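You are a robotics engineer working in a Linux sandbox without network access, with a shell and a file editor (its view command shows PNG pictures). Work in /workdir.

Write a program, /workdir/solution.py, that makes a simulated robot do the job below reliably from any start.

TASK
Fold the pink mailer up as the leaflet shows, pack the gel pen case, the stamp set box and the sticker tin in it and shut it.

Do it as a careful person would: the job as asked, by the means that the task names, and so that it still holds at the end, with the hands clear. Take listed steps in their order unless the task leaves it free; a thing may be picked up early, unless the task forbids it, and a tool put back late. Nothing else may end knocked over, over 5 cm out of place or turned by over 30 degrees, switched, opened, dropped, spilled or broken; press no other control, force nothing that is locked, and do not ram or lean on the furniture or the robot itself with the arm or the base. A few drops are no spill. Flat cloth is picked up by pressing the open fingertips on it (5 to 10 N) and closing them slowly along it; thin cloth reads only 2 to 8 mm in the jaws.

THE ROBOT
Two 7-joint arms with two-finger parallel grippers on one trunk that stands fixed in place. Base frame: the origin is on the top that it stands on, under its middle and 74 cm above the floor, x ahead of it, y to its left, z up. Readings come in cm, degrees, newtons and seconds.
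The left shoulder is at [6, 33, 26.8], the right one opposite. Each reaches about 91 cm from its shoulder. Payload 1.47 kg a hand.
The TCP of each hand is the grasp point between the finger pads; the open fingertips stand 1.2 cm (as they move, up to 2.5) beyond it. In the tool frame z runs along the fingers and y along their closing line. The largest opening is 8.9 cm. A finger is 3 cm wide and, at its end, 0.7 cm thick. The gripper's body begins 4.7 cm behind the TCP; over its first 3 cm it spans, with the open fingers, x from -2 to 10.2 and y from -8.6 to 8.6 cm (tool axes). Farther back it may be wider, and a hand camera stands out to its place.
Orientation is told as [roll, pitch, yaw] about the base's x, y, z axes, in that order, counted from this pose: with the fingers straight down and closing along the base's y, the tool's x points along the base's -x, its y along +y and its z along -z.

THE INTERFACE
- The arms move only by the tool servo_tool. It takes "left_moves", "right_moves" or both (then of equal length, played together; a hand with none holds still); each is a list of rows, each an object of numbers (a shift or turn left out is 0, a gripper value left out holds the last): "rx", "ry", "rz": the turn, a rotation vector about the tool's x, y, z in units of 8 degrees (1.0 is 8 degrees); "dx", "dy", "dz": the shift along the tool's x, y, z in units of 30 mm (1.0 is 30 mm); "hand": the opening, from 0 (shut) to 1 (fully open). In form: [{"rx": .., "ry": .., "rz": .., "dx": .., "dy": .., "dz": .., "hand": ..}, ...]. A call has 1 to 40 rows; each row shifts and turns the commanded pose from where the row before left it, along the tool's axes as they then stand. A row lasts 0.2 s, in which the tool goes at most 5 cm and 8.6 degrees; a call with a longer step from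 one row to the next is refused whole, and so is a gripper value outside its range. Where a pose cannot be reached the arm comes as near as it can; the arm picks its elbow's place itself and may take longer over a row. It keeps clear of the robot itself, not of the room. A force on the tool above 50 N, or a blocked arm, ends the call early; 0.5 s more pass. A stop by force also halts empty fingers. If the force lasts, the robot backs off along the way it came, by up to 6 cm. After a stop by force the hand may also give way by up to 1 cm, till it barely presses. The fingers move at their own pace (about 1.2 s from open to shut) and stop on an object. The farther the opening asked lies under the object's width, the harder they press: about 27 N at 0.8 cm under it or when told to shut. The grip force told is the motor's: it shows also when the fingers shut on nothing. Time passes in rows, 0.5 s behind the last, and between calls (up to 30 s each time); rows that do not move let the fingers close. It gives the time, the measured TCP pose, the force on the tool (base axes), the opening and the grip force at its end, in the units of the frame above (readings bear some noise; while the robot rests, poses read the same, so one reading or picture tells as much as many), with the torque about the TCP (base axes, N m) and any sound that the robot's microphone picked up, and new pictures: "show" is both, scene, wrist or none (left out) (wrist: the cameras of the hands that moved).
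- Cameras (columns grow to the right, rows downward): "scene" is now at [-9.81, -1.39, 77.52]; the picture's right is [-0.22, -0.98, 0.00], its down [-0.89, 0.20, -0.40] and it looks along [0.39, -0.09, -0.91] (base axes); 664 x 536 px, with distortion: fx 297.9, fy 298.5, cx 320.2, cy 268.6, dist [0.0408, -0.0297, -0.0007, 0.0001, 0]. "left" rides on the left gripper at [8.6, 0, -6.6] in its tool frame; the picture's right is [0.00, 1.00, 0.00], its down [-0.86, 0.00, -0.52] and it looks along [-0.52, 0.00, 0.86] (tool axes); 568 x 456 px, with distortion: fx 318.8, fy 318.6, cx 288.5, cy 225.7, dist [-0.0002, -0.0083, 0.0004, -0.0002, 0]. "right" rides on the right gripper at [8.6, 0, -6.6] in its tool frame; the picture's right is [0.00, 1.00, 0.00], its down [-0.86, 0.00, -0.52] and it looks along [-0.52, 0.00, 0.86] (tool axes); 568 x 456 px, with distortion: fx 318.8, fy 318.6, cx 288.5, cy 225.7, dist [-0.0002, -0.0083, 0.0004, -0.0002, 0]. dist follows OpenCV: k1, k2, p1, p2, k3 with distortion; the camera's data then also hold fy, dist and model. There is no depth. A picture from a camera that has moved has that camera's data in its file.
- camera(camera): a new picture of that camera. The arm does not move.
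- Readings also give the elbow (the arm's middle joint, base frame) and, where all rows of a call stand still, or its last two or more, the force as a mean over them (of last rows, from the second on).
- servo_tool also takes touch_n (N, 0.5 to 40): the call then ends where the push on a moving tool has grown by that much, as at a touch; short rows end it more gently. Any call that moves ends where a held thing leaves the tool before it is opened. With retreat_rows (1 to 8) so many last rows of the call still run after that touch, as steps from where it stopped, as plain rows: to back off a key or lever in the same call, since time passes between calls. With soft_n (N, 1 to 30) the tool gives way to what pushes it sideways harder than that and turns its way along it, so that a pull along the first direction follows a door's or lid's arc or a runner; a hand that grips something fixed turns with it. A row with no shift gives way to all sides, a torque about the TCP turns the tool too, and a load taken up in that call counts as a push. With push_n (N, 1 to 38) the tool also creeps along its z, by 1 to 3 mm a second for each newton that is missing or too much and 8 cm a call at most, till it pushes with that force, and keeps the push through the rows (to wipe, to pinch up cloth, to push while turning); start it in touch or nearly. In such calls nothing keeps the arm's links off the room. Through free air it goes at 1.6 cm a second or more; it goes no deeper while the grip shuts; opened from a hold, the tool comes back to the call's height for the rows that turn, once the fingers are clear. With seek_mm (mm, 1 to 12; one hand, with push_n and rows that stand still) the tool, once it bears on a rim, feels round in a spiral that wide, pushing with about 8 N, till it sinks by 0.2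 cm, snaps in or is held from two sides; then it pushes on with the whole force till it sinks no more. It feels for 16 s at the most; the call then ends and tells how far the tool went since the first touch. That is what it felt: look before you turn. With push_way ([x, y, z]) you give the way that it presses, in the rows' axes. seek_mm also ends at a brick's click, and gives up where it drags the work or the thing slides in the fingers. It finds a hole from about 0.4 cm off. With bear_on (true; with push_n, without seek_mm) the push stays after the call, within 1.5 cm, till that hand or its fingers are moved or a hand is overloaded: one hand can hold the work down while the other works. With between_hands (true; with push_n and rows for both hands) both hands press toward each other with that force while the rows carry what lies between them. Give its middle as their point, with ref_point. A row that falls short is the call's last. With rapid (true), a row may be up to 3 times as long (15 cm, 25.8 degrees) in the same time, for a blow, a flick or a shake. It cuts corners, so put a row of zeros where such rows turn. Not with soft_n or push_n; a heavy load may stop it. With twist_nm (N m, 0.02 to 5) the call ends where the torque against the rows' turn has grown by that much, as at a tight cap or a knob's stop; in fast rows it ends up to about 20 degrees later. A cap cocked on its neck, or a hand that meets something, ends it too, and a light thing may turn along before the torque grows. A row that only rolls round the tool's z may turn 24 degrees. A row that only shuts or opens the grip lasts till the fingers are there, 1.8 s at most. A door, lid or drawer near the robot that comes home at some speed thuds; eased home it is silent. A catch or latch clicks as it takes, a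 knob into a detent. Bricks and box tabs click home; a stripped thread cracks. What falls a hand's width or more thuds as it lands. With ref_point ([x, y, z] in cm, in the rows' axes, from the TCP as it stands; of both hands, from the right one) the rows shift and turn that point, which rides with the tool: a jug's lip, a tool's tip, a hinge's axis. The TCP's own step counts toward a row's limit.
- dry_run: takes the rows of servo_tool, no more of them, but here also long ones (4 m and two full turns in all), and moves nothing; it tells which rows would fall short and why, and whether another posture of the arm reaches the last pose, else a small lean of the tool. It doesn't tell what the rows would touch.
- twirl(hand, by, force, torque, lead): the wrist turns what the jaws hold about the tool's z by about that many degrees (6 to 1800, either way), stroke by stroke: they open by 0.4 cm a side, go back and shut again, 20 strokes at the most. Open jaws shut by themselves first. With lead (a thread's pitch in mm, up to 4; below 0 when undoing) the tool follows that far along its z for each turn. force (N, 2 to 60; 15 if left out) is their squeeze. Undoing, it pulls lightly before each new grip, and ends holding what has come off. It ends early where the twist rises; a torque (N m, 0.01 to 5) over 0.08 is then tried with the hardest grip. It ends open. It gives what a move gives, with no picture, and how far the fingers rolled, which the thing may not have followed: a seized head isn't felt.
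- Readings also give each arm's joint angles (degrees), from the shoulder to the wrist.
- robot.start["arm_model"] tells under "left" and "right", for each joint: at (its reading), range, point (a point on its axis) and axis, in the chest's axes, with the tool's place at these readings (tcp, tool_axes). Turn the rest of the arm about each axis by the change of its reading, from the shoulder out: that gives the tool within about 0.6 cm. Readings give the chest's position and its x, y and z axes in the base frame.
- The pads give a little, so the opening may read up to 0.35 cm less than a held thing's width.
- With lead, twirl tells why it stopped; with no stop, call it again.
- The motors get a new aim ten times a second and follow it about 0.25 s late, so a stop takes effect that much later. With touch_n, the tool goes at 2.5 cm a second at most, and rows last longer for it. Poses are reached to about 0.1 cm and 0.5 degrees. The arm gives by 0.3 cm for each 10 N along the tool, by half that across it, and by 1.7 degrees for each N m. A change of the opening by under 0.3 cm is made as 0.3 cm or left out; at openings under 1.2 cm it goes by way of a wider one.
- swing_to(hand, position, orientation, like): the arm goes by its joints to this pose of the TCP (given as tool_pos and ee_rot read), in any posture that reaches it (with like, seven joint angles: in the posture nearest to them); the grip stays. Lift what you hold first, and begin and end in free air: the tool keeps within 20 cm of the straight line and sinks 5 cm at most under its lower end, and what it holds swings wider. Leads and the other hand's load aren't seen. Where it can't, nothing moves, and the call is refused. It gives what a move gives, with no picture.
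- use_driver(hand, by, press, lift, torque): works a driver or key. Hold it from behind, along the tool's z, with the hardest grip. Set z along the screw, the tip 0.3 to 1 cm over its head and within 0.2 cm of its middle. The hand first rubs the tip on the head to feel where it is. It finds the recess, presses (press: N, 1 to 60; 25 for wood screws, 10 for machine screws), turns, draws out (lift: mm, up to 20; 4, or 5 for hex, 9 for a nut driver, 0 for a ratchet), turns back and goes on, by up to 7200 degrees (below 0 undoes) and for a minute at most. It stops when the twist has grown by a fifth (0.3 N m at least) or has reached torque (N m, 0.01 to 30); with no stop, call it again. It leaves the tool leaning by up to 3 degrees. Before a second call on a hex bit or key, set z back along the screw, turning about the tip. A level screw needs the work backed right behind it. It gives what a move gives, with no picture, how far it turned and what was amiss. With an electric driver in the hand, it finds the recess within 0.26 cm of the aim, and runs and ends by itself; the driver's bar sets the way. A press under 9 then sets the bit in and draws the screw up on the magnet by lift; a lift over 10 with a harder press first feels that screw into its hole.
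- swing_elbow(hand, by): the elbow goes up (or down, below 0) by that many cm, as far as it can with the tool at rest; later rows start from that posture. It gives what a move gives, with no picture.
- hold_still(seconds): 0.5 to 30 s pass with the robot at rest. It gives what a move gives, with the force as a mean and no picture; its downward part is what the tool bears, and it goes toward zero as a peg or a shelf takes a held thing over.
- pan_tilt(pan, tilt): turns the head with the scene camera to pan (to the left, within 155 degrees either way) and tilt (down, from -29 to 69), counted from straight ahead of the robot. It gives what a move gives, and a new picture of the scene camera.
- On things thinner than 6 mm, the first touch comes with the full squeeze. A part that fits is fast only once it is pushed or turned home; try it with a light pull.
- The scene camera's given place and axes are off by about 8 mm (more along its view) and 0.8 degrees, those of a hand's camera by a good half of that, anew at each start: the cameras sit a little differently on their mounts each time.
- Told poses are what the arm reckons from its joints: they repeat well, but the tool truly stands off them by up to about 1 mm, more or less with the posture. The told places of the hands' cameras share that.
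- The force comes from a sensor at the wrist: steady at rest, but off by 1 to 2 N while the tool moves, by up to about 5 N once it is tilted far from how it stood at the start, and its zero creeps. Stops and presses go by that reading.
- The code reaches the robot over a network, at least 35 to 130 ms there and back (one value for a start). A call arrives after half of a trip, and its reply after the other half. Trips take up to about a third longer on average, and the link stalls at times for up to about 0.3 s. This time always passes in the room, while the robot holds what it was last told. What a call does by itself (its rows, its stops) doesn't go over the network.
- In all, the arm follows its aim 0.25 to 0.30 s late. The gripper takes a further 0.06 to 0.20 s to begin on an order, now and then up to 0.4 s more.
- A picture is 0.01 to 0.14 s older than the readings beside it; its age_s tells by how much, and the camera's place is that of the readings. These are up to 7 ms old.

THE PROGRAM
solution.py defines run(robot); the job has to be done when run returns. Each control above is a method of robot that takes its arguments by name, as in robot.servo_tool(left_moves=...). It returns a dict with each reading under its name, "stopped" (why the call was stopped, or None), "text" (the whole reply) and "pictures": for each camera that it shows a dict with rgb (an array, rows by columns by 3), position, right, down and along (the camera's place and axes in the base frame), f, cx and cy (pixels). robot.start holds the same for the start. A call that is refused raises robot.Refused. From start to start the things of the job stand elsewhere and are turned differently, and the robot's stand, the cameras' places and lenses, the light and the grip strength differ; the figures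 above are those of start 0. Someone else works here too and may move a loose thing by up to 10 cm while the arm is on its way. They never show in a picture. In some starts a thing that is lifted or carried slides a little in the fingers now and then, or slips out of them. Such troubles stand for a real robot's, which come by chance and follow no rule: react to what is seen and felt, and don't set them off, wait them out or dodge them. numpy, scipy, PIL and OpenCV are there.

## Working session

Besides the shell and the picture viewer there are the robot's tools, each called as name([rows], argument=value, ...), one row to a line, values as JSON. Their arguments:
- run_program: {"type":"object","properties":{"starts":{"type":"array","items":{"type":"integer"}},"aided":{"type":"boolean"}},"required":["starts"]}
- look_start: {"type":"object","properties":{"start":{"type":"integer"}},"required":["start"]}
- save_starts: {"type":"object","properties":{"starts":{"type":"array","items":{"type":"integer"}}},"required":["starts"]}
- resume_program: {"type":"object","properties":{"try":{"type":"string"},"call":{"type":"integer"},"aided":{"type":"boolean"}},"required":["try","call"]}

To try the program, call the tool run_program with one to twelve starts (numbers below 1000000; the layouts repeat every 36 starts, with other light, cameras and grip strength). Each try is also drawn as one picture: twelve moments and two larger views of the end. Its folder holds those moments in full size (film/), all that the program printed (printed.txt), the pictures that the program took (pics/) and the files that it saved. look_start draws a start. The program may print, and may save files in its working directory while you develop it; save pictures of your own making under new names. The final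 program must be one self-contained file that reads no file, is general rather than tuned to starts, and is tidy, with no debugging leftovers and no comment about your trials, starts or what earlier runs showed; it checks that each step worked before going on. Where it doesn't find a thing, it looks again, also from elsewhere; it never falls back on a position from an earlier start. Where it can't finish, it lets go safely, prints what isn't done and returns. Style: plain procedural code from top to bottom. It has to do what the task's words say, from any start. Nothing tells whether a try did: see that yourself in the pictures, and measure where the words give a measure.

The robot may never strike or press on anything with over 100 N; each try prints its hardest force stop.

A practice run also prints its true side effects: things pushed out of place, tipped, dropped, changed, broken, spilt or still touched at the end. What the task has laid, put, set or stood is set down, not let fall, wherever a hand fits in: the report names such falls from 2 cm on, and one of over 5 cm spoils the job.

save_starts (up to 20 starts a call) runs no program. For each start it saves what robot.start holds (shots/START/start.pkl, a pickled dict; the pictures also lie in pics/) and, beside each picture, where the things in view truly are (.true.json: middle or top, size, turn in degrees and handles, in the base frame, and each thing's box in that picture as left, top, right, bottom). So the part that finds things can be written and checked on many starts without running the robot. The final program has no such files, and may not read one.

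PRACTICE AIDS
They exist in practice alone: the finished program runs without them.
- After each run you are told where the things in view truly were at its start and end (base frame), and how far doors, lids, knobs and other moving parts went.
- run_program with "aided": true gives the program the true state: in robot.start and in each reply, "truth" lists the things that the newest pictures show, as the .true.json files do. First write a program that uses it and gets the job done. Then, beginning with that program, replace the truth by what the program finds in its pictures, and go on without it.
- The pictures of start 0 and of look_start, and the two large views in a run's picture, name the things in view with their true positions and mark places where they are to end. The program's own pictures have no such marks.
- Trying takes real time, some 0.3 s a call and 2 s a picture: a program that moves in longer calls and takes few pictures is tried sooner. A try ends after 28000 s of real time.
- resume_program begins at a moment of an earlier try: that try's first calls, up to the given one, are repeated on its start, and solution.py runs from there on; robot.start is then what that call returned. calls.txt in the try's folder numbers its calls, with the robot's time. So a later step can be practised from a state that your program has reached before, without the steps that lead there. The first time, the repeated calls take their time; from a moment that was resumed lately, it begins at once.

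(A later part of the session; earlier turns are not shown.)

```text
truly, parts that move: pink mailer right inner wall turns from 90 (shut) to 0 (open) degrees: 0 at the start, 0 to 108.9 on the way, 93.6 at the end; pink mailer back wall turns from 90 (shut) to 0 (open) degrees: -0 at the start, -0 to 137.1 on the way, 89.6 at the end; pink mailer right wall top turns from 90 (shut) to 0 (open) degrees: 0 at the start, 0 to 87.7 on the way, 85.8 at the end; pink mailer left outer wall turns from 90 (shut) to 0 (open) degrees: -0 at the start, -1.9 to 90 on the way, 89.6 at the end; pink mailer left back ear turns from 90 (shut) to 0 (open) degrees: 0 at the start, -0.5 to 158 on the way, 89.5 at the end; pink mailer front wall turns from 90 (shut) to 0 (open) degrees: -0 at the start, -43 to 90.9 on the way, 90.4 at the end; pink mailer right front ear turns from 90 (shut) to 0 (open) degrees: -0 at the start, -0 to 162.7 on the way, 89.5 at the end; pink mailer left wall top turns from 90 (shut) to 0 (open) degrees: 0 at the start, 0 to 90 on the way, 87.7 at the end
Done: the mailer is folded, packed and shut.

start 738896: the program ran to its end; ended at 643 s after 320 calls; force stops 0; side effects: none; picture: runs/116_start738896/film.png
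truly, at the start (base frame, cm): pink mailer middle [39.6, -24.5, 0.2], turned 89.0 degrees; gel pen case middle [22.2, -2.8, 1.4], turned -179.0 degrees; pink mailer inside top [39.2, -24.5, 0.3], turned 89.0 degrees; stamp set box middle [22.0, 5.7, 1.5], turned -179.0 degrees; sticker tin middle [21.8, 14.2, 1.4], turned -179.0 degrees; pink mailer left outer wall middle [39.3, -37.5, 0.2], turned to -0.0 degrees (shut 90.0, open 0.0); pink mailer left wall top middle [39.2, -41.2, 0.2], turned to 0.0 degrees (shut 90.0, open 0.0); pink mailer left front ear middle [48.3, -36.6, 0.2], turned to -0.0 degrees (shut 90.0, open 0.0); pink mailer left inner wall middle [39.1, -44.8, 0.2], turned to 0.0 degrees (shut 90.0, open 0.0); pink mailer left back ear middle [30.3, -36.1, 0.2], turned to 0.0 degrees (shut 90.0, open 0.0); pink mailer right inner wall middle [40.1, -4.3, 0.2], turned to 0.0 degrees (shut 90.0, open 0.0); pink mailer front wall middle [48.6, -24.8, 0.2], turned to -0.0 degrees (shut 90.0, open 0.0); pink mailer right wall top middle [40.0, -7.9, 0.2], turned to 0.0 degrees (shut 90.0, open 0.0); pink mailer back wall middle [30.5, -24.3, 0.2], turned to -0.0 degrees (shut 90.0, open 0.0); pink mailer right outer wall middle [39.9, -11.6, 0.2], turned to -0.0 degrees (shut 90.0, open 0.0); pink mailer right front ear middle [48.8, -13.0, 0.2], turned to -0.0 degrees (shut 90.0, open 0.0)
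truly, at the end (base frame, cm): pink mailer middle [43.6, -24.9, 0.2], turned 89.0 degrees; pink mailer inside top [43.2, -24.9, 0.3], turned 89.0 degrees; stamp set box middle [44.3, -25.0, 2.8], turned 89.0 degrees; sticker tin middle [43.7, -25.2, 4.4], turned -91.0 degrees; pink mailer right wall top middle [43.7, -15.7, 6.9], turned to 90.2 degrees (shut 90.0, open 0.0); pink mailer right lid wing middle [43.5, -16.7, 4.2], turned to 94.7 degrees (shut 90.0, open 0.0); pink mailer right outer wall middle [43.7, -15.3, 3.5], turned to 89.6 degrees (shut 90.0, open 0.0); pink mailer right inner wall middle [43.7, -16.1, 3.6], turned to 89.2 degrees (shut 90.0, open 0.0); pink mailer lid middle [43.4, -24.9, 6.7], turned to 91.5 degrees (shut 90.0, open 0.0); pink mailer tuck flap middle [49.0, -25.0, 3.6], turned to 88.1 degrees (shut 90.0, open 0.0); pink mailer back wall middle [37.8, -24.9, 3.5], turned to 89.9 degrees (shut 90.0, open 0.0); pink mailer front wall middle [49.3, -25.0, 3.5], turned to 90.4 degrees (shut 90.0, open 0.0); pink mailer left wall top middle [43.4, -34.2, 6.8], turned to 91.4 degrees (shut 90.0, open 0.0); pink mailer left outer wall middle [43.4, -34.6, 3.5], turned to 89.6 degrees (shut 90.0, open 0.0); pink mailer left lid wing middle [43.2, -33.0, 4.3], turned to 98.8 degrees (shut 90.0, open 0.0); pink mailer left inner wall middle [43.4, -33.8, 3.5], turned to 88.0 degrees (shut 90.0, open 0.0)
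truly, parts that move: pink mailer left outer wall turns from 90 (shut) to 0 (open) degrees: -0 at the start, -1.7 to 90.1 on the way, 89.6 at the end; pink mailer left wall top turns from 90 (shut) to 0 (open) degrees: 0 at the start, 0 to 93.4 on the way, 91.4 at the end; pink mailer left front ear turns from 90 (shut) to 0 (open) degrees: -0 at the start, -0 to 166.8 on the way, 89.5 at the end; pink mailer left inner wall turns from 90 (shut) to 0 (open) degrees: 0 at the start, 0 to 101.8 on the way, 88 at the end; pink mailer left back ear turns from 90 (shut) to 0 (open) degrees: 0 at the start, -0.4 to 158.3 on the way, 89.5 at the end; pink mailer right inner wall turns from 90 (shut) to 0 (open) degrees: 0 at the start, 0 to 102.9 on the way, 89.2 at the end; pink mailer front wall turns from 90 (shut) to 0 (open) degrees: -0 at the start, -42.9 to 91 on the way, 90.4 at the end; pink mailer right wall top turns from 90 (shut) to 0 (open) degrees: 0 at the start, 0 to 92.2 on the way, 90.2 at the end
Done: the mailer is folded, packed and shut.

start 954413: the program ran to its end; ended at 598 s after 331 calls; force stops 0; side effects: none; picture: runs/116_start954413/film.png
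truly, at the start (base frame, cm): pink mailer middle [33.8, -47.5, 0.2], turned 55.0 degrees; gel pen case middle [29.9, -7.3, 1.4], turned -154.0 degrees; pink mailer inside top [33.5, -47.3, 0.3], turned 55.0 degrees; stamp set box middle [26.3, 0.3, 1.5], turned -154.0 degrees; sticker tin middle [22.6, 8.0, 1.4], turned -154.0 degrees; pink mailer front wall middle [41.3, -52.7, 0.2], turned to 0.0 degrees (shut 90.0, open 0.0); pink mailer left front ear middle [34.5, -62.3, 0.2], turned to -0.0 degrees (shut 90.0, open 0.0); pink mailer left outer wall middle [26.4, -58.2, 0.2], turned to -0.0 degrees (shut 90.0, open 0.0); pink mailer left wall top middle [24.3, -61.2, 0.2], turned to 0.0 degrees (shut 90.0, open 0.0); order board middle [26.3, 0.3, 0.3], turned -154.0 degrees; pink mailer back wall middle [26.3, -42.3, 0.2], turned to -0.0 degrees (shut 90.0, open 0.0); pink mailer right front ear middle [47.9, -42.9, 0.2], turned to -0.0 degrees (shut 90.0, open 0.0); pink mailer left inner wall middle [22.3, -64.2, 0.2], turned to 0.0 degrees (shut 90.0, open 0.0); pink mailer right outer wall middle [41.1, -36.8, 0.2], turned to -0.0 degrees (shut 90.0, open 0.0); pink mailer right back ear middle [33.1, -32.7, 0.2], turned to 0.0 degrees (shut 90.0, open 0.0); pink mailer right wall top middle [43.2, -33.8, 0.2], turned to 0.0 degrees (shut 90.0, open 0.0)
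truly, at the end (base frame, cm): pink mailer middle [41.5, -35.6, 0.2], turned 106.0 degrees; gel pen case middle [42.7, -35.2, 1.1], turned 107.0 degrees; stamp set box middle [42.1, -35.3, 2.8], turned 107.0 degrees; sticker tin middle [41.6, -35.3, 4.4], turned 107.0 degrees; pink mailer right wall top middle [39.0, -26.7, 6.9], turned to 82.9 degrees (shut 90.0, open 0.0); pink mailer right lid wing middle [39.0, -27.6, 4.2], turned to 92.0 degrees (shut 90.0, open 0.0); pink mailer right inner wall middle [39.1, -27.1, 3.6], turned to 96.5 degrees (shut 90.0, open 0.0); pink mailer right outer wall middle [38.9, -26.4, 3.5], turned to 89.6 degrees (shut 90.0, open 0.0); pink mailer lid middle [41.4, -35.6, 6.7], turned to 91.5 degrees (shut 90.0, open 0.0); pink mailer tuck flap middle [46.7, -34.1, 3.5], turned to 88.1 degrees (shut 90.0, open 0.0); pink mailer front wall middle [47.0, -34.0, 3.5], turned to 90.1 degrees (shut 90.0, open 0.0); pink mailer back wall middle [36.0, -37.2, 3.5], turned to 90.3 degrees (shut 90.0, open 0.0); pink mailer left wall top middle [44.1, -44.5, 6.9], turned to 83.0 degrees (shut 90.0, open 0.0); pink mailer left outer wall middle [44.2, -44.8, 3.5], turned to 89.6 degrees (shut 90.0, open 0.0); pink mailer left lid wing middle [43.6, -43.5, 4.2], turned to 97.4 degrees (shut 90.0, open 0.0); pink mailer left inner wall middle [44.0, -44.2, 3.6], turned to 96.4 degrees (shut 90.0, open 0.0)
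truly, parts that move: pink mailer front wall turns from 90 (shut) to 0 (open) degrees: 0 at the start, -43.5 to 91.1 on the way, 90.1 at the end; pink mailer left front ear turns from 90 (shut) to 0 (open) degrees: -0 at the start, -0 to 166.7 on the way, 89.5 at the end; pink mailer left outer wall turns from 90 (shut) to 0 (open) degrees: -0 at the start, -1.9 to 90 on the way, 89.6 at the end; pink mailer left wall top turns from 90 (shut) to 0 (open) degrees: 0 at the start, 0 to 83 on the way, 83 at the end; pink mailer back wall turns from 90 (shut) to 0 (open) degrees: -0 at the start, -0 to 137.3 on the way, 90.3 at the end; pink mailer right front ear turns from 90 (shut) to 0 (open) degrees: -0 at the start, -0 to 165.9 on the way, 89.5 at the end; pink mailer left inner wall turns from 90 (shut) to 0 (open) degrees: 0 at the start, 0 to 109 on the way, 96.4 at the end; pink mailer right outer wall turns from 90 (shut) to 0 (open) degrees: -0 at the start, -1.4 to 90.5 on the way, 89.6 at the end
Done: the mailer is folded, packed and shut.

start 291876: the program ran to its end; ended at 531 s after 291 calls; force stops 0; side effects: none; picture: runs/116_start291876/film.png
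truly, at the start (base frame, cm): pink mailer middle [28.1, -29.4, 0.2], turned 121.0 degrees; gel pen case middle [37.7, 8.0, 1.4], turned -112.0 degrees; pink mailer inside top [27.8, -29.6, 0.3], turned 121.0 degrees; stamp set box middle [29.8, 11.1, 1.5], turned -112.0 degrees; sticker tin middle [21.9, 14.3, 1.4], turned -112.0 degrees; pink mailer left front ear middle [41.9, -34.8, 0.2], turned to -0.0 degrees (shut 90.0, open 0.0); pink mailer front wall middle [35.8, -24.6, 0.2], turned to 0.0 degrees (shut 90.0, open 0.0); pink mailer left outer wall middle [34.9, -40.4, 0.2], turned to -0.0 degrees (shut 90.0, open 0.0); pink mailer left wall top middle [36.8, -43.6, 0.2], turned to 0.0 degrees (shut 90.0, open 0.0); pink mailer left inner wall middle [38.7, -46.7, 0.2], turned to 0.0 degrees (shut 90.0, open 0.0); pink mailer left back ear middle [26.6, -44.1, 0.2], turned to 0.0 degrees (shut 90.0, open 0.0); pink mailer right front ear middle [29.6, -14.6, 0.2], turned to -0.0 degrees (shut 90.0, open 0.0); pink mailer back wall middle [20.3, -34.1, 0.2], turned to -0.0 degrees (shut 90.0, open 0.0); order board middle [29.8, 11.1, 0.3], turned -112.0 degrees; pink mailer right outer wall middle [21.3, -18.3, 0.2], turned to -0.0 degrees (shut 90.0, open 0.0); pink mailer right wall top middle [19.4, -15.2, 0.2], turned to 0.0 degrees (shut 90.0, open 0.0)
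truly, at the end (base frame, cm): pink mailer middle [43.4, -30.2, 0.2], turned 89.0 degrees; gel pen case middle [44.6, -30.2, 1.1], turned -92.0 degrees; pink mailer inside top [43.0, -30.2, 0.3], turned 89.0 degrees; stamp set box middle [44.0, -30.2, 2.8], turned -91.0 degrees; sticker tin middle [43.4, -30.4, 4.4], turned -92.0 degrees; pink mailer right wall top middle [43.5, -20.9, 6.9], turned to 86.2 degrees (shut 90.0, open 0.0); pink mailer right lid wing middle [43.2, -21.9, 4.3], turned to 94.4 degrees (shut 90.0, open 0.0); pink mailer lid middle [43.2, -30.2, 6.7], turned to 91.5 degrees (shut 90.0, open 0.0); pink mailer right inner wall middle [43.5, -21.3, 3.6], turned to 93.2 degrees (shut 90.0, open 0.0); pink mailer right outer wall middle [43.5, -20.6, 3.5], turned to 89.6 degrees (shut 90.0, open 0.0); pink mailer left wall top middle [43.3, -39.4, 6.9], turned to 81.1 degrees (shut 90.0, open 0.0); pink mailer tuck flap middle [48.8, -30.2, 3.6], turned to 88.1 degrees (shut 90.0, open 0.0); pink mailer front wall middle [49.1, -30.2, 3.5], turned to 90.5 degrees (shut 90.0, open 0.0); pink mailer back wall middle [37.6, -30.1, 3.5], turned to 89.7 degrees (shut 90.0, open 0.0); pink mailer left outer wall middle [43.3, -39.8, 3.5], turned to 89.6 degrees (shut 90.0, open 0.0); pink mailer left lid wing middle [43.0, -38.3, 4.3], turned to 98.3 degrees (shut 90.0, open 0.0)
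truly, parts that move: pink mailer left front ear turns from 90 (shut) to 0 (open) degrees: -0 at the start, -0 to 164.9 on the way, 89.5 at the end; pink mailer front wall turns from 90 (shut) to 0 (open) degrees: 0 at the start, -43.9 to 91.1 on the way, 90.5 at the end; pink mailer left outer wall turns from 90 (shut) to 0 (open) degrees: -0 at the start, -2.2 to 89.9 on the way, 89.6 at the end; pink mailer left wall top turns from 90 (shut) to 0 (open) degrees: 0 at the start, 0 to 81.1 on the way, 81.1 at the end; pink mailer left inner wall turns from 90 (shut) to 0 (open) degrees: 0 at the start, 0 to 108.9 on the way, 98.2 at the end; pink mailer left back ear turns from 90 (shut) to 0 (open) degrees: 0 at the start, -0.8 to 155.8 on the way, 89.5 at the end; pink mailer right front ear turns from 90 (shut) to 0 (open) degrees: -0 at the start, -0 to 165.4 on the way, 89.5 at the end; pink mailer back wall turns from 90 (shut) to 0 (open) degrees: -0 at the start, -0 to 137.4 on the way, 89.7 at the end
Done: the mailer is folded, packed and shut.

start 872445: the program ran to its end; ended at 707 s after 365 calls; force stops 0; side effects: none; picture: runs/116_start872445/film.png
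truly, at the start (base frame, cm): pink mailer middle [25.7, -21.1, 0.2], turned 62.0 degrees; gel pen case middle [5.8, 17.4, 1.4], turned 91.0 degrees; pink mailer inside top [25.3, -20.9, 0.3], turned 62.0 degrees; stamp set box middle [14.3, 17.6, 1.5], turned 91.0 degrees; sticker tin middle [22.8, 17.8, 1.4], turned 91.0 degrees; pink mailer right front ear middle [39.1, -14.8, 0.2], turned to -0.0 degrees (shut 90.0, open 0.0); pink mailer right outer wall middle [31.7, -9.6, 0.2], turned to -0.0 degrees (shut 90.0, open 0.0); pink mailer front wall middle [33.7, -25.3, 0.2], turned to 0.0 degrees (shut 90.0, open 0.0); pink mailer right wall top middle [33.4, -6.4, 0.2], turned to 0.0 degrees (shut 90.0, open 0.0); pink mailer right inner wall middle [35.1, -3.2, 0.2], turned to 0.0 degrees (shut 90.0, open 0.0); pink mailer right back ear middle [23.2, -6.5, 0.2], turned to 0.0 degrees (shut 90.0, open 0.0); pink mailer back wall middle [17.6, -16.8, 0.2], turned to -0.0 degrees (shut 90.0, open 0.0); pink mailer left front ear middle [28.1, -35.7, 0.2], turned to -0.0 degrees (shut 90.0, open 0.0); pink mailer left outer wall middle [19.6, -32.5, 0.2], turned to -0.0 degrees (shut 90.0, open 0.0); order board middle [14.3, 17.6, 0.3], turned 91.0 degrees; pink mailer right lid wing middle [14.8, -3.0, 0.2], turned to 0.0 degrees (shut 90.0, open 0.0)
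truly, at the end (base frame, cm): pink mailer middle [32.8, -29.7, 0.2], turned 93.0 degrees; stamp set box middle [33.4, -29.8, 2.8], turned -87.0 degrees; sticker tin middle [32.9, -29.6, 4.4], turned 93.0 degrees; pink mailer right wall top middle [32.3, -20.4, 6.9], turned to 88.5 degrees (shut 90.0, open 0.0); pink mailer right lid wing middle [32.2, -21.5, 4.3], turned to 96.1 degrees (shut 90.0, open 0.0); pink mailer right outer wall middle [32.3, -20.1, 3.5], turned to 89.6 degrees (shut 90.0, open 0.0); pink mailer right inner wall middle [32.4, -20.8, 3.6], turned to 90.8 degrees (shut 90.0, open 0.0); pink mailer lid middle [32.6, -29.7, 6.8], turned to 91.3 degrees (shut 90.0, open 0.0); pink mailer tuck flap middle [38.2, -29.4, 3.7], turned to 88.3 degrees (shut 90.0, open 0.0); pink mailer back wall middle [27.1, -30.0, 3.5], turned to 89.5 degrees (shut 90.0, open 0.0); pink mailer front wall middle [38.6, -29.4, 3.5], turned to 90.5 degrees (shut 90.0, open 0.0); pink mailer left wall top middle [33.3, -38.9, 6.9], turned to 83.3 degrees (shut 90.0, open 0.0); pink mailer left outer wall middle [33.3, -39.3, 3.5], turned to 89.6 degrees (shut 90.0, open 0.0); pink mailer left lid wing middle [33.0, -37.8, 4.3], turned to 98.4 degrees (shut 90.0, open 0.0); pink mailer left inner wall middle [33.3, -38.6, 3.6], turned to 96.0 degrees (shut 90.0, open 0.0); pink mailer left front ear middle [36.5, -38.8, 3.3], turned to 89.5 degrees (shut 90.0, open 0.0)
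truly, parts that move: pink mailer right front ear turns from 90 (shut) to 0 (open) degrees: -0 at the start, -0 to 164 on the way, 89.5 at the end; pink mailer right outer wall turns from 90 (shut) to 0 (open) degrees: -0 at the start, -1.1 to 90.4 on the way, 89.6 at the end; pink mailer front wall turns from 90 (shut) to 0 (open) degrees: 0 at the start, -43 to 91.1 on the way, 90.5 at the end; pink mailer right wall top turns from 90 (shut) to 0 (open) degrees: 0 at the start, 0 to 91.2 on the way, 88.5 at the end; pink mailer right inner wall turns from 90 (shut) to 0 (open) degrees: 0 at the start, 0 to 108.5 on the way, 90.8 at the end; pink mailer right back ear turns from 90 (shut) to 0 (open) degrees: 0 at the start, 0 to 160.3 on the way, 89.5 at the end; pink mailer back wall turns from 90 (shut) to 0 (open) degrees: -0 at the start, -0.1 to 137.1 on the way, 89.5 at the end; pink mailer left front ear turns from 90 (shut) to 0 (open) degrees: -0 at the start, -0 to 163.5 on the way, 89.5 at the end
Done: the mailer is folded, packed and shut.

start 121709: the program ran to its end; ended at 509 s after 273 calls; force stops 0; side effects: none; picture: runs/116_start121709/film.png
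truly, at the start (base frame, cm): pink mailer middle [27.9, -53.2, 0.2], turned 76.0 degrees; gel pen case middle [40.6, -8.1, 1.4], turned -77.0 degrees; stamp set box middle [32.3, -10.0, 1.5], turned -77.0 degrees; sticker tin middle [24.0, -11.9, 1.4], turned -77.0 degrees; pink mailer right front ear middle [39.4, -43.8, 0.2], turned to -0.0 degrees (shut 90.0, open 0.0); pink mailer front wall middle [36.7, -55.3, 0.2], turned to 0.0 degrees (shut 90.0, open 0.0); pink mailer right outer wall middle [31.0, -40.6, 0.2], turned to -0.0 degrees (shut 90.0, open 0.0); pink mailer right wall top middle [31.8, -37.0, 0.2], turned to 0.0 degrees (shut 90.0, open 0.0); order board middle [32.3, -10.0, 0.3], turned -77.0 degrees; pink mailer right inner wall middle [32.7, -33.5, 0.2], turned to 0.0 degrees (shut 90.0, open 0.0); pink mailer left front ear middle [33.8, -66.7, 0.2], turned to -0.0 degrees (shut 90.0, open 0.0); burnisher middle [41.5, 19.0, 1.2], turned 94.0 degrees; pink mailer left outer wall middle [24.9, -65.7, 0.2], turned to -0.0 degrees (shut 90.0, open 0.0); pink mailer left inner wall middle [23.1, -72.8, 0.2], turned to 0.0 degrees (shut 90.0, open 0.0); pink mailer right lid wing middle [12.9, -38.3, 0.2], turned to 0.0 degrees (shut 90.0, open 0.0); pink mailer lid middle [10.4, -48.9, 0.2], turned to -0.0 degrees (shut 90.0, open 0.0)
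truly, at the end (base frame, cm): pink mailer middle [33.6, -39.7, 0.2], turned 95.0 degrees; gel pen case middle [34.9, -39.8, 1.1], turned -84.0 degrees; pink mailer inside top [33.2, -39.7, 0.3], turned 95.0 degrees; stamp set box middle [34.1, -39.1, 2.8], turned 96.0 degrees; sticker tin middle [33.5, -39.7, 4.4], turned -85.0 degrees; pink mailer right lid wing middle [27.3, -32.0, 13.0], turned to 94.8 degrees (shut 90.0, open 0.0); pink mailer right wall top middle [32.7, -30.4, 6.9], turned to 83.9 degrees (shut 90.0, open 0.0); pink mailer right outer wall middle [32.7, -30.1, 3.5], turned to 89.6 degrees (shut 90.0, open 0.0); pink mailer right inner wall middle [32.8, -30.8, 3.6], turned to 95.4 degrees (shut 90.0, open 0.0); pink mailer right back ear middle [29.5, -30.8, 3.4], turned to 89.5 degrees (shut 90.0, open 0.0); pink mailer right front ear middle [35.9, -30.2, 3.4], turned to 89.5 degrees (shut 90.0, open 0.0); pink mailer lid middle [25.8, -40.4, 12.1], turned to -20.9 degrees (shut 90.0, open 0.0); pink mailer back wall middle [27.9, -40.2, 3.5], turned to 89.2 degrees (shut 90.0, open 0.0); pink mailer front wall middle [39.4, -39.1, 3.5], turned to 90.0 degrees (shut 90.0, open 0.0); pink mailer tuck flap middle [22.6, -40.7, 20.0], turned to 0.0 degrees (shut 90.0, open 0.0); pink mailer left wall top middle [34.5, -48.9, 6.9], turned to 80.9 degrees (shut 90.0, open 0.0)
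truly, parts that move: pink mailer right front ear turns from 90 (shut) to 0 (open) degrees: -0 at the start, -0 to 163.4 on the way, 89.5 at the end; pink mailer front wall turns from 90 (shut) to 0 (open) degrees: 0 at the start, -44.8 to 90 on the way, 90 at the end; pink mailer right outer wall turns from 90 (shut) to 0 (open) degrees: -0 at the start, -1.9 to 90.5 on the way, 89.6 at the end; pink mailer right wall top turns from 90 (shut) to 0 (open) degrees: 0 at the start, 0 to 84 on the way, 83.9 at the end; pink mailer right inner wall turns from 90 (shut) to 0 (open) degrees: 0 at the start, 0 to 106.8 on the way, 95.4 at the end; pink mailer left front ear turns from 90 (shut) to 0 (open) degrees: -0 at the start, -0 to 164.4 on the way, 89.5 at the end; pink mailer left outer wall turns from 90 (shut) to 0 (open) degrees: -0 at the start, -2 to 89.9 on the way, 89.6 at the end; pink mailer left inner wall turns from 90 (shut) to 0 (open) degrees: 0 at the start, 0 to 109 on the way, 98.4 at the end
Not done: shutting it; the left hand could not go its way.

start 593433: the program ran to its end; ended at 566 s after 295 calls; force stops 0; side effects: none; picture: runs/116_start593433/film.png
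truly, at the start (base frame, cm): pink mailer middle [39.6, -24.0, 0.2], turned 97.0 degrees; gel pen case middle [17.6, 19.8, 1.4], turned -2.0 degrees; pink mailer inside top [39.2, -24.0, 0.3], turned 97.0 degrees; stamp set box middle [17.4, 11.3, 1.5], turned -2.0 degrees; sticker tin middle [17.1, 2.8, 1.4], turned -2.0 degrees; pink mailer left front ear middle [49.9, -34.6, 0.2], turned to -0.0 degrees (shut 90.0, open 0.0); pink mailer left wall top middle [41.5, -40.5, 0.2], turned to 0.0 degrees (shut 90.0, open 0.0); pink mailer left inner wall middle [42.0, -44.1, 0.2], turned to 0.0 degrees (shut 90.0, open 0.0); pink mailer left outer wall middle [41.1, -36.8, 0.2], turned to -0.0 degrees (shut 90.0, open 0.0); pink mailer front wall middle [48.6, -22.9, 0.2], turned to -0.0 degrees (shut 90.0, open 0.0); pink mailer left back ear middle [32.0, -36.7, 0.2], turned to 0.0 degrees (shut 90.0, open 0.0); pink mailer right inner wall middle [37.2, -3.8, 0.2], turned to 0.0 degrees (shut 90.0, open 0.0); pink mailer right wall top middle [37.6, -7.4, 0.2], turned to 0.0 degrees (shut 90.0, open 0.0); pink mailer right front ear middle [47.1, -11.2, 0.2], turned to -0.0 degrees (shut 90.0, open 0.0); pink mailer right outer wall middle [38.0, -11.1, 0.2], turned to -0.0 degrees (shut 90.0, open 0.0); pink mailer back wall middle [30.5, -25.0, 0.2], turned to -0.0 degrees (shut 90.0, open 0.0)
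truly, at the end (base frame, cm): pink mailer middle [44.2, -21.5, 0.2], turned 91.0 degrees; gel pen case middle [45.3, -21.2, 1.1], turned 91.0 degrees; pink mailer inside top [43.8, -21.5, 0.3], turned 91.0 degrees; stamp set box middle [44.8, -21.9, 2.8], turned 91.0 degrees; sticker tin middle [44.2, -21.4, 4.4], turned -89.0 degrees; pink mailer right wall top middle [44.1, -12.2, 6.9], turned to 86.7 degrees (shut 90.0, open 0.0); pink mailer right lid wing middle [43.9, -13.3, 4.4], turned to 95.5 degrees (shut 90.0, open 0.0); pink mailer right inner wall middle [44.1, -12.6, 3.6], turned to 92.6 degrees (shut 90.0, open 0.0); pink mailer lid middle [44.0, -21.5, 6.9], turned to 90.4 degrees (shut 90.0, open 0.0); pink mailer right outer wall middle [44.1, -11.9, 3.5], turned to 89.6 degrees (shut 90.0, open 0.0); pink mailer tuck flap middle [49.6, -21.4, 3.9], turned to 89.2 degrees (shut 90.0, open 0.0); pink mailer back wall middle [38.4, -21.5, 3.5], turned to 89.4 degrees (shut 90.0, open 0.0); pink mailer front wall middle [50.0, -21.4, 3.5], turned to 90.4 degrees (shut 90.0, open 0.0); pink mailer left wall top middle [44.4, -30.7, 6.9], turned to 81.3 degrees (shut 90.0, open 0.0); pink mailer left outer wall middle [44.4, -31.1, 3.5], turned to 89.6 degrees (shut 90.0, open 0.0); pink mailer left lid wing middle [44.1, -29.6, 4.4], turned to 98.1 degrees (shut 90.0, open 0.0)
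truly, parts that move: pink mailer left front ear turns from 90 (shut) to 0 (open) degrees: -0 at the start, -0 to 162.5 on the way, 89.5 at the end; pink mailer left wall top turns from 90 (shut) to 0 (open) degrees: 0 at the start, 0 to 81.3 on the way, 81.3 at the end; pink mailer left inner wall turns from 90 (shut) to 0 (open) degrees: 0 at the start, 0 to 108.2 on the way, 98 at the end; pink mailer left outer wall turns from 90 (shut) to 0 (open) degrees: -0 at the start, -2.1 to 90.3 on the way, 89.6 at the end; pink mailer front wall turns from 90 (shut) to 0 (open) degrees: -0 at the start, -42.8 to 91.1 on the way, 90.4 at the end; pink mailer left back ear turns from 90 (shut) to 0 (open) degrees: 0 at the start, -0.4 to 160.1 on the way, 89.5 at the end; pink mailer right inner wall turns from 90 (shut) to 0 (open) degrees: 0 at the start, 0 to 105.3 on the way, 92.6 at the end; pink mailer right wall top turns from 90 (shut) to 0 (open) degrees: 0 at the start, 0 to 88.7 on the way, 86.7 at the end
Done: the mailer is folded, packed and shut.

start 32402: the program ran to its end; ended at 586 s after 305 calls; force stops 0; side effects: none; picture: runs/116_start32402/film.png
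truly, at the start (base frame, cm): pink mailer middle [29.5, -10.8, 0.2], turned 125.0 degrees; gel pen case middle [21.9, 25.5, 1.4], turned 91.0 degrees; pink mailer inside top [29.2, -11.0, 0.3], turned 125.0 degrees; stamp set box middle [30.4, 25.7, 1.5], turned 91.0 degrees; sticker tin middle [38.9, 25.8, 1.4], turned 91.0 degrees; pink mailer front wall middle [37.0, -5.6, 0.2], turned to 0.0 degrees (shut 90.0, open 0.0); pink mailer right front ear middle [30.1, 4.0, 0.2], turned to -0.0 degrees (shut 90.0, open 0.0); pink mailer left front ear middle [43.7, -15.3, 0.2], turned to -0.0 degrees (shut 90.0, open 0.0); order board middle [30.4, 25.7, 0.3], turned 91.0 degrees; burnisher middle [41.5, 54.0, 1.2], turned 94.0 degrees; pink mailer right outer wall middle [22.1, -0.2, 0.2], turned to -0.0 degrees (shut 90.0, open 0.0); pink mailer left outer wall middle [37.0, -21.4, 0.2], turned to -0.0 degrees (shut 90.0, open 0.0); pink mailer right wall top middle [20.0, 2.8, 0.2], turned to 0.0 degrees (shut 90.0, open 0.0); pink mailer left wall top middle [39.1, -24.4, 0.2], turned to 0.0 degrees (shut 90.0, open 0.0); pink mailer back wall middle [22.1, -16.1, 0.2], turned to -0.0 degrees (shut 90.0, open 0.0); pink mailer right inner wall middle [17.9, 5.7, 0.2], turned to 0.0 degrees (shut 90.0, open 0.0)
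truly, at the end (base frame, cm): pink mailer middle [41.3, -12.5, 0.2], turned 91.0 degrees; gel pen case middle [42.2, -12.5, 1.1], turned -89.0 degrees; pink mailer inside top [40.9, -12.5, 0.3], turned 91.0 degrees; stamp set box middle [41.7, -12.9, 2.8], turned 91.0 degrees; sticker tin middle [41.2, -12.2, 4.4], turned -89.0 degrees; pink mailer right wall top middle [41.1, -3.2, 6.9], turned to 87.9 degrees (shut 90.0, open 0.0); pink mailer right lid wing middle [40.9, -4.3, 4.4], turned to 95.4 degrees (shut 90.0, open 0.0); pink mailer lid middle [41.0, -12.5, 6.9], turned to 90.6 degrees (shut 90.0, open 0.0); pink mailer right inner wall middle [41.1, -3.6, 3.6], turned to 91.4 degrees (shut 90.0, open 0.0); pink mailer right outer wall middle [41.1, -2.9, 3.5], turned to 89.6 degrees (shut 90.0, open 0.0); pink mailer tuck flap middle [46.7, -12.4, 3.8], turned to 89.0 degrees (shut 90.0, open 0.0); pink mailer left wall top middle [41.4, -21.8, 6.9], turned to 86.3 degrees (shut 90.0, open 0.0); pink mailer back wall middle [35.5, -12.6, 3.5], turned to 89.5 degrees (shut 90.0, open 0.0); pink mailer front wall middle [47.0, -12.4, 3.5], turned to 90.4 degrees (shut 90.0, open 0.0); pink mailer left outer wall middle [41.5, -22.1, 3.5], turned to 89.6 degrees (shut 90.0, open 0.0); pink mailer left lid wing middle [41.2, -20.6, 4.4], turned to 97.7 degrees (shut 90.0, open 0.0)
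truly, parts that move: pink mailer front wall turns from 90 (shut) to 0 (open) degrees: 0 at the start, -42.5 to 91.1 on the way, 90.4 at the end; pink mailer right front ear turns from 90 (shut) to 0 (open) degrees: -0 at the start, -0 to 163.1 on the way, 89.5 at the end; pink mailer left front ear turns from 90 (shut) to 0 (open) degrees: -0 at the start, -0 to 165.9 on the way, 89.5 at the end; pink mailer right outer wall turns from 90 (shut) to 0 (open) degrees: -0 at the start, -0.4 to 90.4 on the way, 89.6 at the end; pink mailer left outer wall turns from 90 (shut) to 0 (open) degrees: -0 at the start, -1.7 to 90.4 on the way, 89.6 at the end; pink mailer right wall top turns from 90 (shut) to 0 (open) degrees: 0 at the start, 0 to 89.7 on the way, 87.9 at the end; pink mailer left wall top turns from 90 (shut) to 0 (open) degrees: 0 at the start, 0 to 87 on the way, 86.3 at the end; pink mailer back wall turns from 90 (shut) to 0 (open) degrees: -0 at the start, -0 to 137.1 on the way, 89.5 at the end
Done: the mailer is folded, packed and shut.

start 217743: the program ran to its end; ended at 640 s after 334 calls; force stops 0; side effects: none; picture: runs/116_start217743/film.png
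truly, at the start (base frame, cm): pink mailer middle [23.7, -18.7, 0.2], turned 76.0 degrees; gel pen case middle [29.1, 40.9, 1.4], turned 3.0 degrees; pink mailer inside top [23.3, -18.6, 0.3], turned 76.0 degrees; stamp set box middle [29.5, 32.4, 1.5], turned 3.0 degrees; sticker tin middle [30.0, 23.9, 1.4], turned 3.0 degrees; order board middle [29.5, 32.4, 0.3], turned 3.0 degrees; pink mailer right front ear middle [35.2, -9.4, 0.2], turned to -0.0 degrees (shut 90.0, open 0.0); pink mailer right inner wall middle [28.5, 1.0, 0.2], turned to 0.0 degrees (shut 90.0, open 0.0); pink mailer right wall top middle [27.7, -2.5, 0.2], turned to 0.0 degrees (shut 90.0, open 0.0); pink mailer front wall middle [32.5, -20.9, 0.2], turned to 0.0 degrees (shut 90.0, open 0.0); pink mailer right outer wall middle [26.8, -6.1, 0.2], turned to -0.0 degrees (shut 90.0, open 0.0); burnisher middle [36.5, 64.0, 1.2], turned 94.0 degrees
truly, at the end (base frame, cm): pink mailer middle [38.3, -19.6, 0.2], turned 89.0 degrees; gel pen case middle [39.4, -19.6, 1.1], turned -91.0 degrees; pink mailer inside top [37.9, -19.6, 0.3], turned 89.0 degrees; stamp set box middle [38.6, -20.3, 2.8], turned -92.0 degrees; sticker tin middle [38.2, -19.7, 4.4], turned 89.0 degrees; pink mailer right wall top middle [38.6, -10.4, 6.9], turned to 88.5 degrees (shut 90.0, open 0.0); pink mailer right lid wing middle [38.3, -11.5, 4.3], turned to 96.1 degrees (shut 90.0, open 0.0); pink mailer right outer wall middle [38.6, -10.0, 3.5], turned to 89.6 degrees (shut 90.0, open 0.0); pink mailer right inner wall middle [38.6, -10.8, 3.6], turned to 90.9 degrees (shut 90.0, open 0.0); pink mailer lid middle [38.1, -19.6, 6.8], turned to 91.0 degrees (shut 90.0, open 0.0); pink mailer tuck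 flap middle [43.7, -19.8, 3.8], turned to 88.6 degrees (shut 90.0, open 0.0); pink mailer back wall middle [32.6, -19.5, 3.5], turned to 89.4 degrees (shut 90.0, open 0.0); pink mailer front wall middle [44.1, -19.8, 3.5], turned to 90.3 degrees (shut 90.0, open 0.0); pink mailer left wall top middle [38.1, -28.9, 6.9], turned to 83.6 degrees (shut 90.0, open 0.0); pink mailer left outer wall middle [38.1, -29.2, 3.5], turned to 89.6 degrees (shut 90.0, open 0.0); pink mailer left lid wing middle [37.9, -27.8, 4.3], turned to 97.7 degrees (shut 90.0, open 0.0)
truly, parts that move: pink mailer right front ear turns from 90 (shut) to 0 (open) degrees: -0 at the start, -0 to 161.7 on the way, 89.5 at the end; pink mailer right inner wall turns from 90 (shut) to 0 (open) degrees: 0 at the start, 0 to 109.8 on the way, 90.9 at the end; pink mailer right wall top turns from 90 (shut) to 0 (open) degrees: 0 at the start, 0 to 91 on the way, 88.5 at the end; pink mailer front wall turns from 90 (shut) to 0 (open) degrees: 0 at the start, -42.7 to 91.1 on the way, 90.3 at the end; pink mailer right outer wall turns from 90 (shut) to 0 (open) degrees: -0 at the start, -0.6 to 90.4 on the way, 89.6 at the end; pink mailer left front ear turns from 90 (shut) to 0 (open) degrees: -0 at the start, -0 to 162.3 on the way, 89.5 at the end; pink mailer left outer wall turns from 90 (shut) to 0 (open) degrees: -0 at the start, -1.4 to 90.3 on the way, 89.6 at the end; pink mailer back wall turns from 90 (shut) to 0 (open) degrees: -0 at the start, -0 to 137 on the way, 89.4 at the end
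Done: the mailer is folded, packed and shut.

start 274725: the program ran to its end; ended at 609 s after 327 calls; force stops 0; side effects: none; picture: runs/116_start274725/film.png
truly, at the start (base frame, cm): pink mailer middle [39.5, -24.0, 0.2], turned 97.0 degrees; gel pen case middle [17.6, 19.8, 1.4], turned -2.0 degrees; pink mailer inside top [39.2, -24.0, 0.3], turned 97.0 degrees; stamp set box middle [17.4, 11.3, 1.5], turned -2.0 degrees; sticker tin middle [17.1, 2.8, 1.4], turned -2.0 degrees; pink mailer back wall middle [30.5, -25.0, 0.2], turned to -0.0 degrees (shut 90.0, open 0.0); pink mailer left outer wall middle [41.1, -36.8, 0.2], turned to -0.0 degrees (shut 90.0, open 0.0); pink mailer front wall middle [48.6, -22.9, 0.2], turned to -0.0 degrees (shut 90.0, open 0.0); pink mailer left back ear middle [32.0, -36.7, 0.2], turned to 0.0 degrees (shut 90.0, open 0.0); pink mailer left wall top middle [41.5, -40.5, 0.2], turned to 0.0 degrees (shut 90.0, open 0.0); pink mailer left front ear middle [49.8, -34.6, 0.2], turned to -0.0 degrees (shut 90.0, open 0.0); pink mailer right inner wall middle [37.2, -3.8, 0.2], turned to 0.0 degrees (shut 90.0, open 0.0); pink mailer right outer wall middle [38.0, -11.1, 0.2], turned to -0.0 degrees (shut 90.0, open 0.0); pink mailer right back ear middle [29.3, -13.3, 0.2], turned to 0.0 degrees (shut 90.0, open 0.0); pink mailer lid middle [21.6, -26.1, 0.2], turned to -0.0 degrees (shut 90.0, open 0.0); pink mailer left inner wall middle [41.9, -44.1, 0.2], turned to 0.0 degrees (shut 90.0, open 0.0)
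truly, at the end (base frame, cm): pink mailer middle [43.7, -21.5, 0.2], turned 94.0 degrees; stamp set box middle [44.0, -21.5, 2.8], turned 95.0 degrees; sticker tin middle [43.4, -21.6, 4.4], turned -84.0 degrees; pink mailer right wall top middle [43.0, -12.3, 6.9], turned to 88.0 degrees (shut 90.0, open 0.0); pink mailer right lid wing middle [42.8, -13.3, 4.2], turned to 95.3 degrees (shut 90.0, open 0.0); pink mailer right outer wall middle [43.0, -12.0, 3.5], turned to 89.6 degrees (shut 90.0, open 0.0); pink mailer right inner wall middle [43.0, -12.7, 3.6], turned to 91.4 degrees (shut 90.0, open 0.0); pink mailer lid middle [43.5, -21.5, 6.7], turned to 91.5 degrees (shut 90.0, open 0.0); pink mailer tuck flap middle [49.1, -21.1, 3.6], turned to 88.1 degrees (shut 90.0, open 0.0); pink mailer left wall top middle [44.3, -30.8, 6.9], turned to 87.1 degrees (shut 90.0, open 0.0); pink mailer back wall middle [37.9, -22.0, 3.5], turned to 89.9 degrees (shut 90.0, open 0.0); pink mailer front wall middle [49.4, -21.1, 3.5], turned to 90.5 degrees (shut 90.0, open 0.0); pink mailer left outer wall middle [44.4, -31.1, 3.5], turned to 89.6 degrees (shut 90.0, open 0.0); pink mailer left lid wing middle [44.0, -29.6, 4.3], turned to 99.2 degrees (shut 90.0, open 0.0); pink mailer left inner wall middle [44.3, -30.4, 3.6], turned to 92.2 degrees (shut 90.0, open 0.0); pink mailer left front ear middle [47.5, -30.5, 3.3], turned to 89.5 degrees (shut 90.0, open 0.0)
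truly, parts that move: pink mailer back wall turns from 90 (shut) to 0 (open) degrees: -0 at the start, -0 to 137.4 on the way, 89.9 at the end; pink mailer left outer wall turns from 90 (shut) to 0 (open) degrees: -0 at the start, -1.7 to 89.9 on the way, 89.6 at the end; pink mailer front wall turns from 90 (shut) to 0 (open) degrees: -0 at the start, -44 to 91.1 on the way, 90.5 at the end; pink mailer left back ear turns from 90 (shut) to 0 (open) degrees: 0 at the start, -0.8 to 158.7 on the way, 89.5 at the end; pink mailer left wall top turns from 90 (shut) to 0 (open) degrees: 0 at the start, 0 to 88.9 on the way, 87.1 at the end; pink mailer left front ear turns from 90 (shut) to 0 (open) degrees: -0 at the start, -0 to 164 on the way, 89.5 at the end; pink mailer right inner wall turns from 90 (shut) to 0 (open) degrees: 0 at the start, 0 to 102.1 on the way, 91.4 at the end; pink mailer right outer wall turns from 90 (shut) to 0 (open) degrees: -0 at the start, -0.5 to 90.5 on the way, 89.6 at the end
Done: the mailer is folded, packed and shut.
```

View /workdir/runs/116_start589386/film.png

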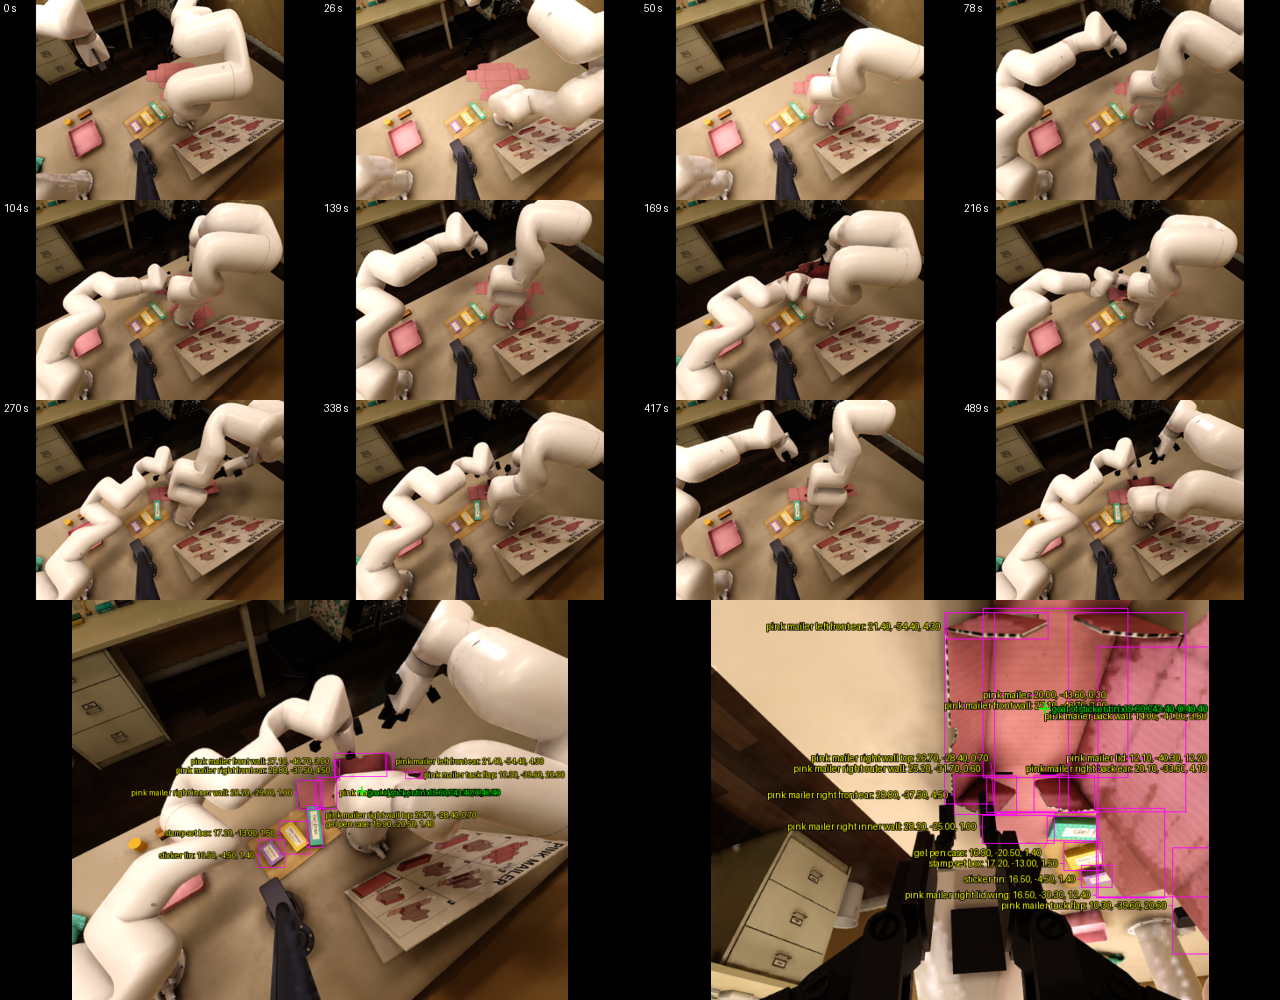

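```bash
cd /workdir/runs; ls 116_start589386; head -c 1500 116_start589386/calls.txt; echo; grep -n -i -E "stop|reach|refus" 116_start589386/calls.txt | cut -c1-300 | head -40; echo; tail -8 116_start121709/calls.txt | cut -c1-400; grep -n -i -E "stop|reach|refus" 116_start121709/calls.txt | cut -c1-300 | head
```

```text
calls.txt
film
film.png
pics
printed.txt
solution.py
1 2.0 s servo_tool
2 5.3 s swing_to
3 5.5 s camera
4 11.4 s swing_to
5 11.6 s camera
6 15.2 s servo_tool
7 15.3 s camera
8 19.1 s servo_tool
9 19.2 s camera
10 25.6 s servo_tool
11 29.3 s servo_tool
12 29.4 s camera
13 31.6 s servo_tool
14 32.7 s servo_tool
15 33.7 s servo_tool
16 35.5 s servo_tool
17 38.0 s servo_tool
18 40.1 s servo_tool
19 40.2 s camera
20 41.7 s servo_tool
21 41.8 s camera
22 44.0 s servo_tool
23 45.1 s servo_tool
24 45.9 s servo_tool
25 46.8 s servo_tool
26 48.0 s servo_tool
27 50.1 s servo_tool
28 51.3 s servo_tool
29 52.9 s servo_tool
30 53.0 s camera
31 56.7 s servo_tool
32 56.8 s camera
33 59.0 s servo_tool
34 60.2 s servo_tool
35 61.1 s servo_tool
36 62.9 s servo_tool
37 63.9 s servo_tool
38 65.5 s servo_tool
39 65.6 s camera
40 70.7 s servo_tool
41 78.3 s servo_tool
42 81.5 s servo_tool
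43 81.7 s camera
44 85.1 s servo_tool
45 85.3 s camera
46 88.7 s servo_tool
47 88.9 s camera
48 92.4 s servo_tool
49 92.5 s camera
50 97.5 s servo_tool
51 99.7 s servo_tool
52 99.8 s camera
53 101.3 s servo_tool
54 102.4 s servo_tool
55 103.7 s servo_tool
56 104.9 s servo_tool
57 106.2 s servo_tool
58 107.2 s servo_tool
59 108.3 s servo_tool
60 109.1 s servo_tool
61 109.2 s camera
62 111.2 s servo_tool
63 112.0 s servo_tool
64 112.8 s servo_tool
65 113.8 s servo_tool
66 114.7 s servo_tool
67 116.5 s servo_tool
68 117.6 s servo_tool
69 120.8 s servo_tool
70 124.2 s servo_tool
71 126.6 s servo_tool
72 127.6 s servo_tool
73 129.2 s servo_tool
74 139.0 s servo_tool
75 1

266 498.0 s servo_tool
267 498.1 s camera
268 502.6 s servo_tool
269 503.6 s servo_tool
270 504.9 s servo_tool
271 506.2 s servo_tool
272 507.2 s servo_tool
273 509.1 s servo_tool
```

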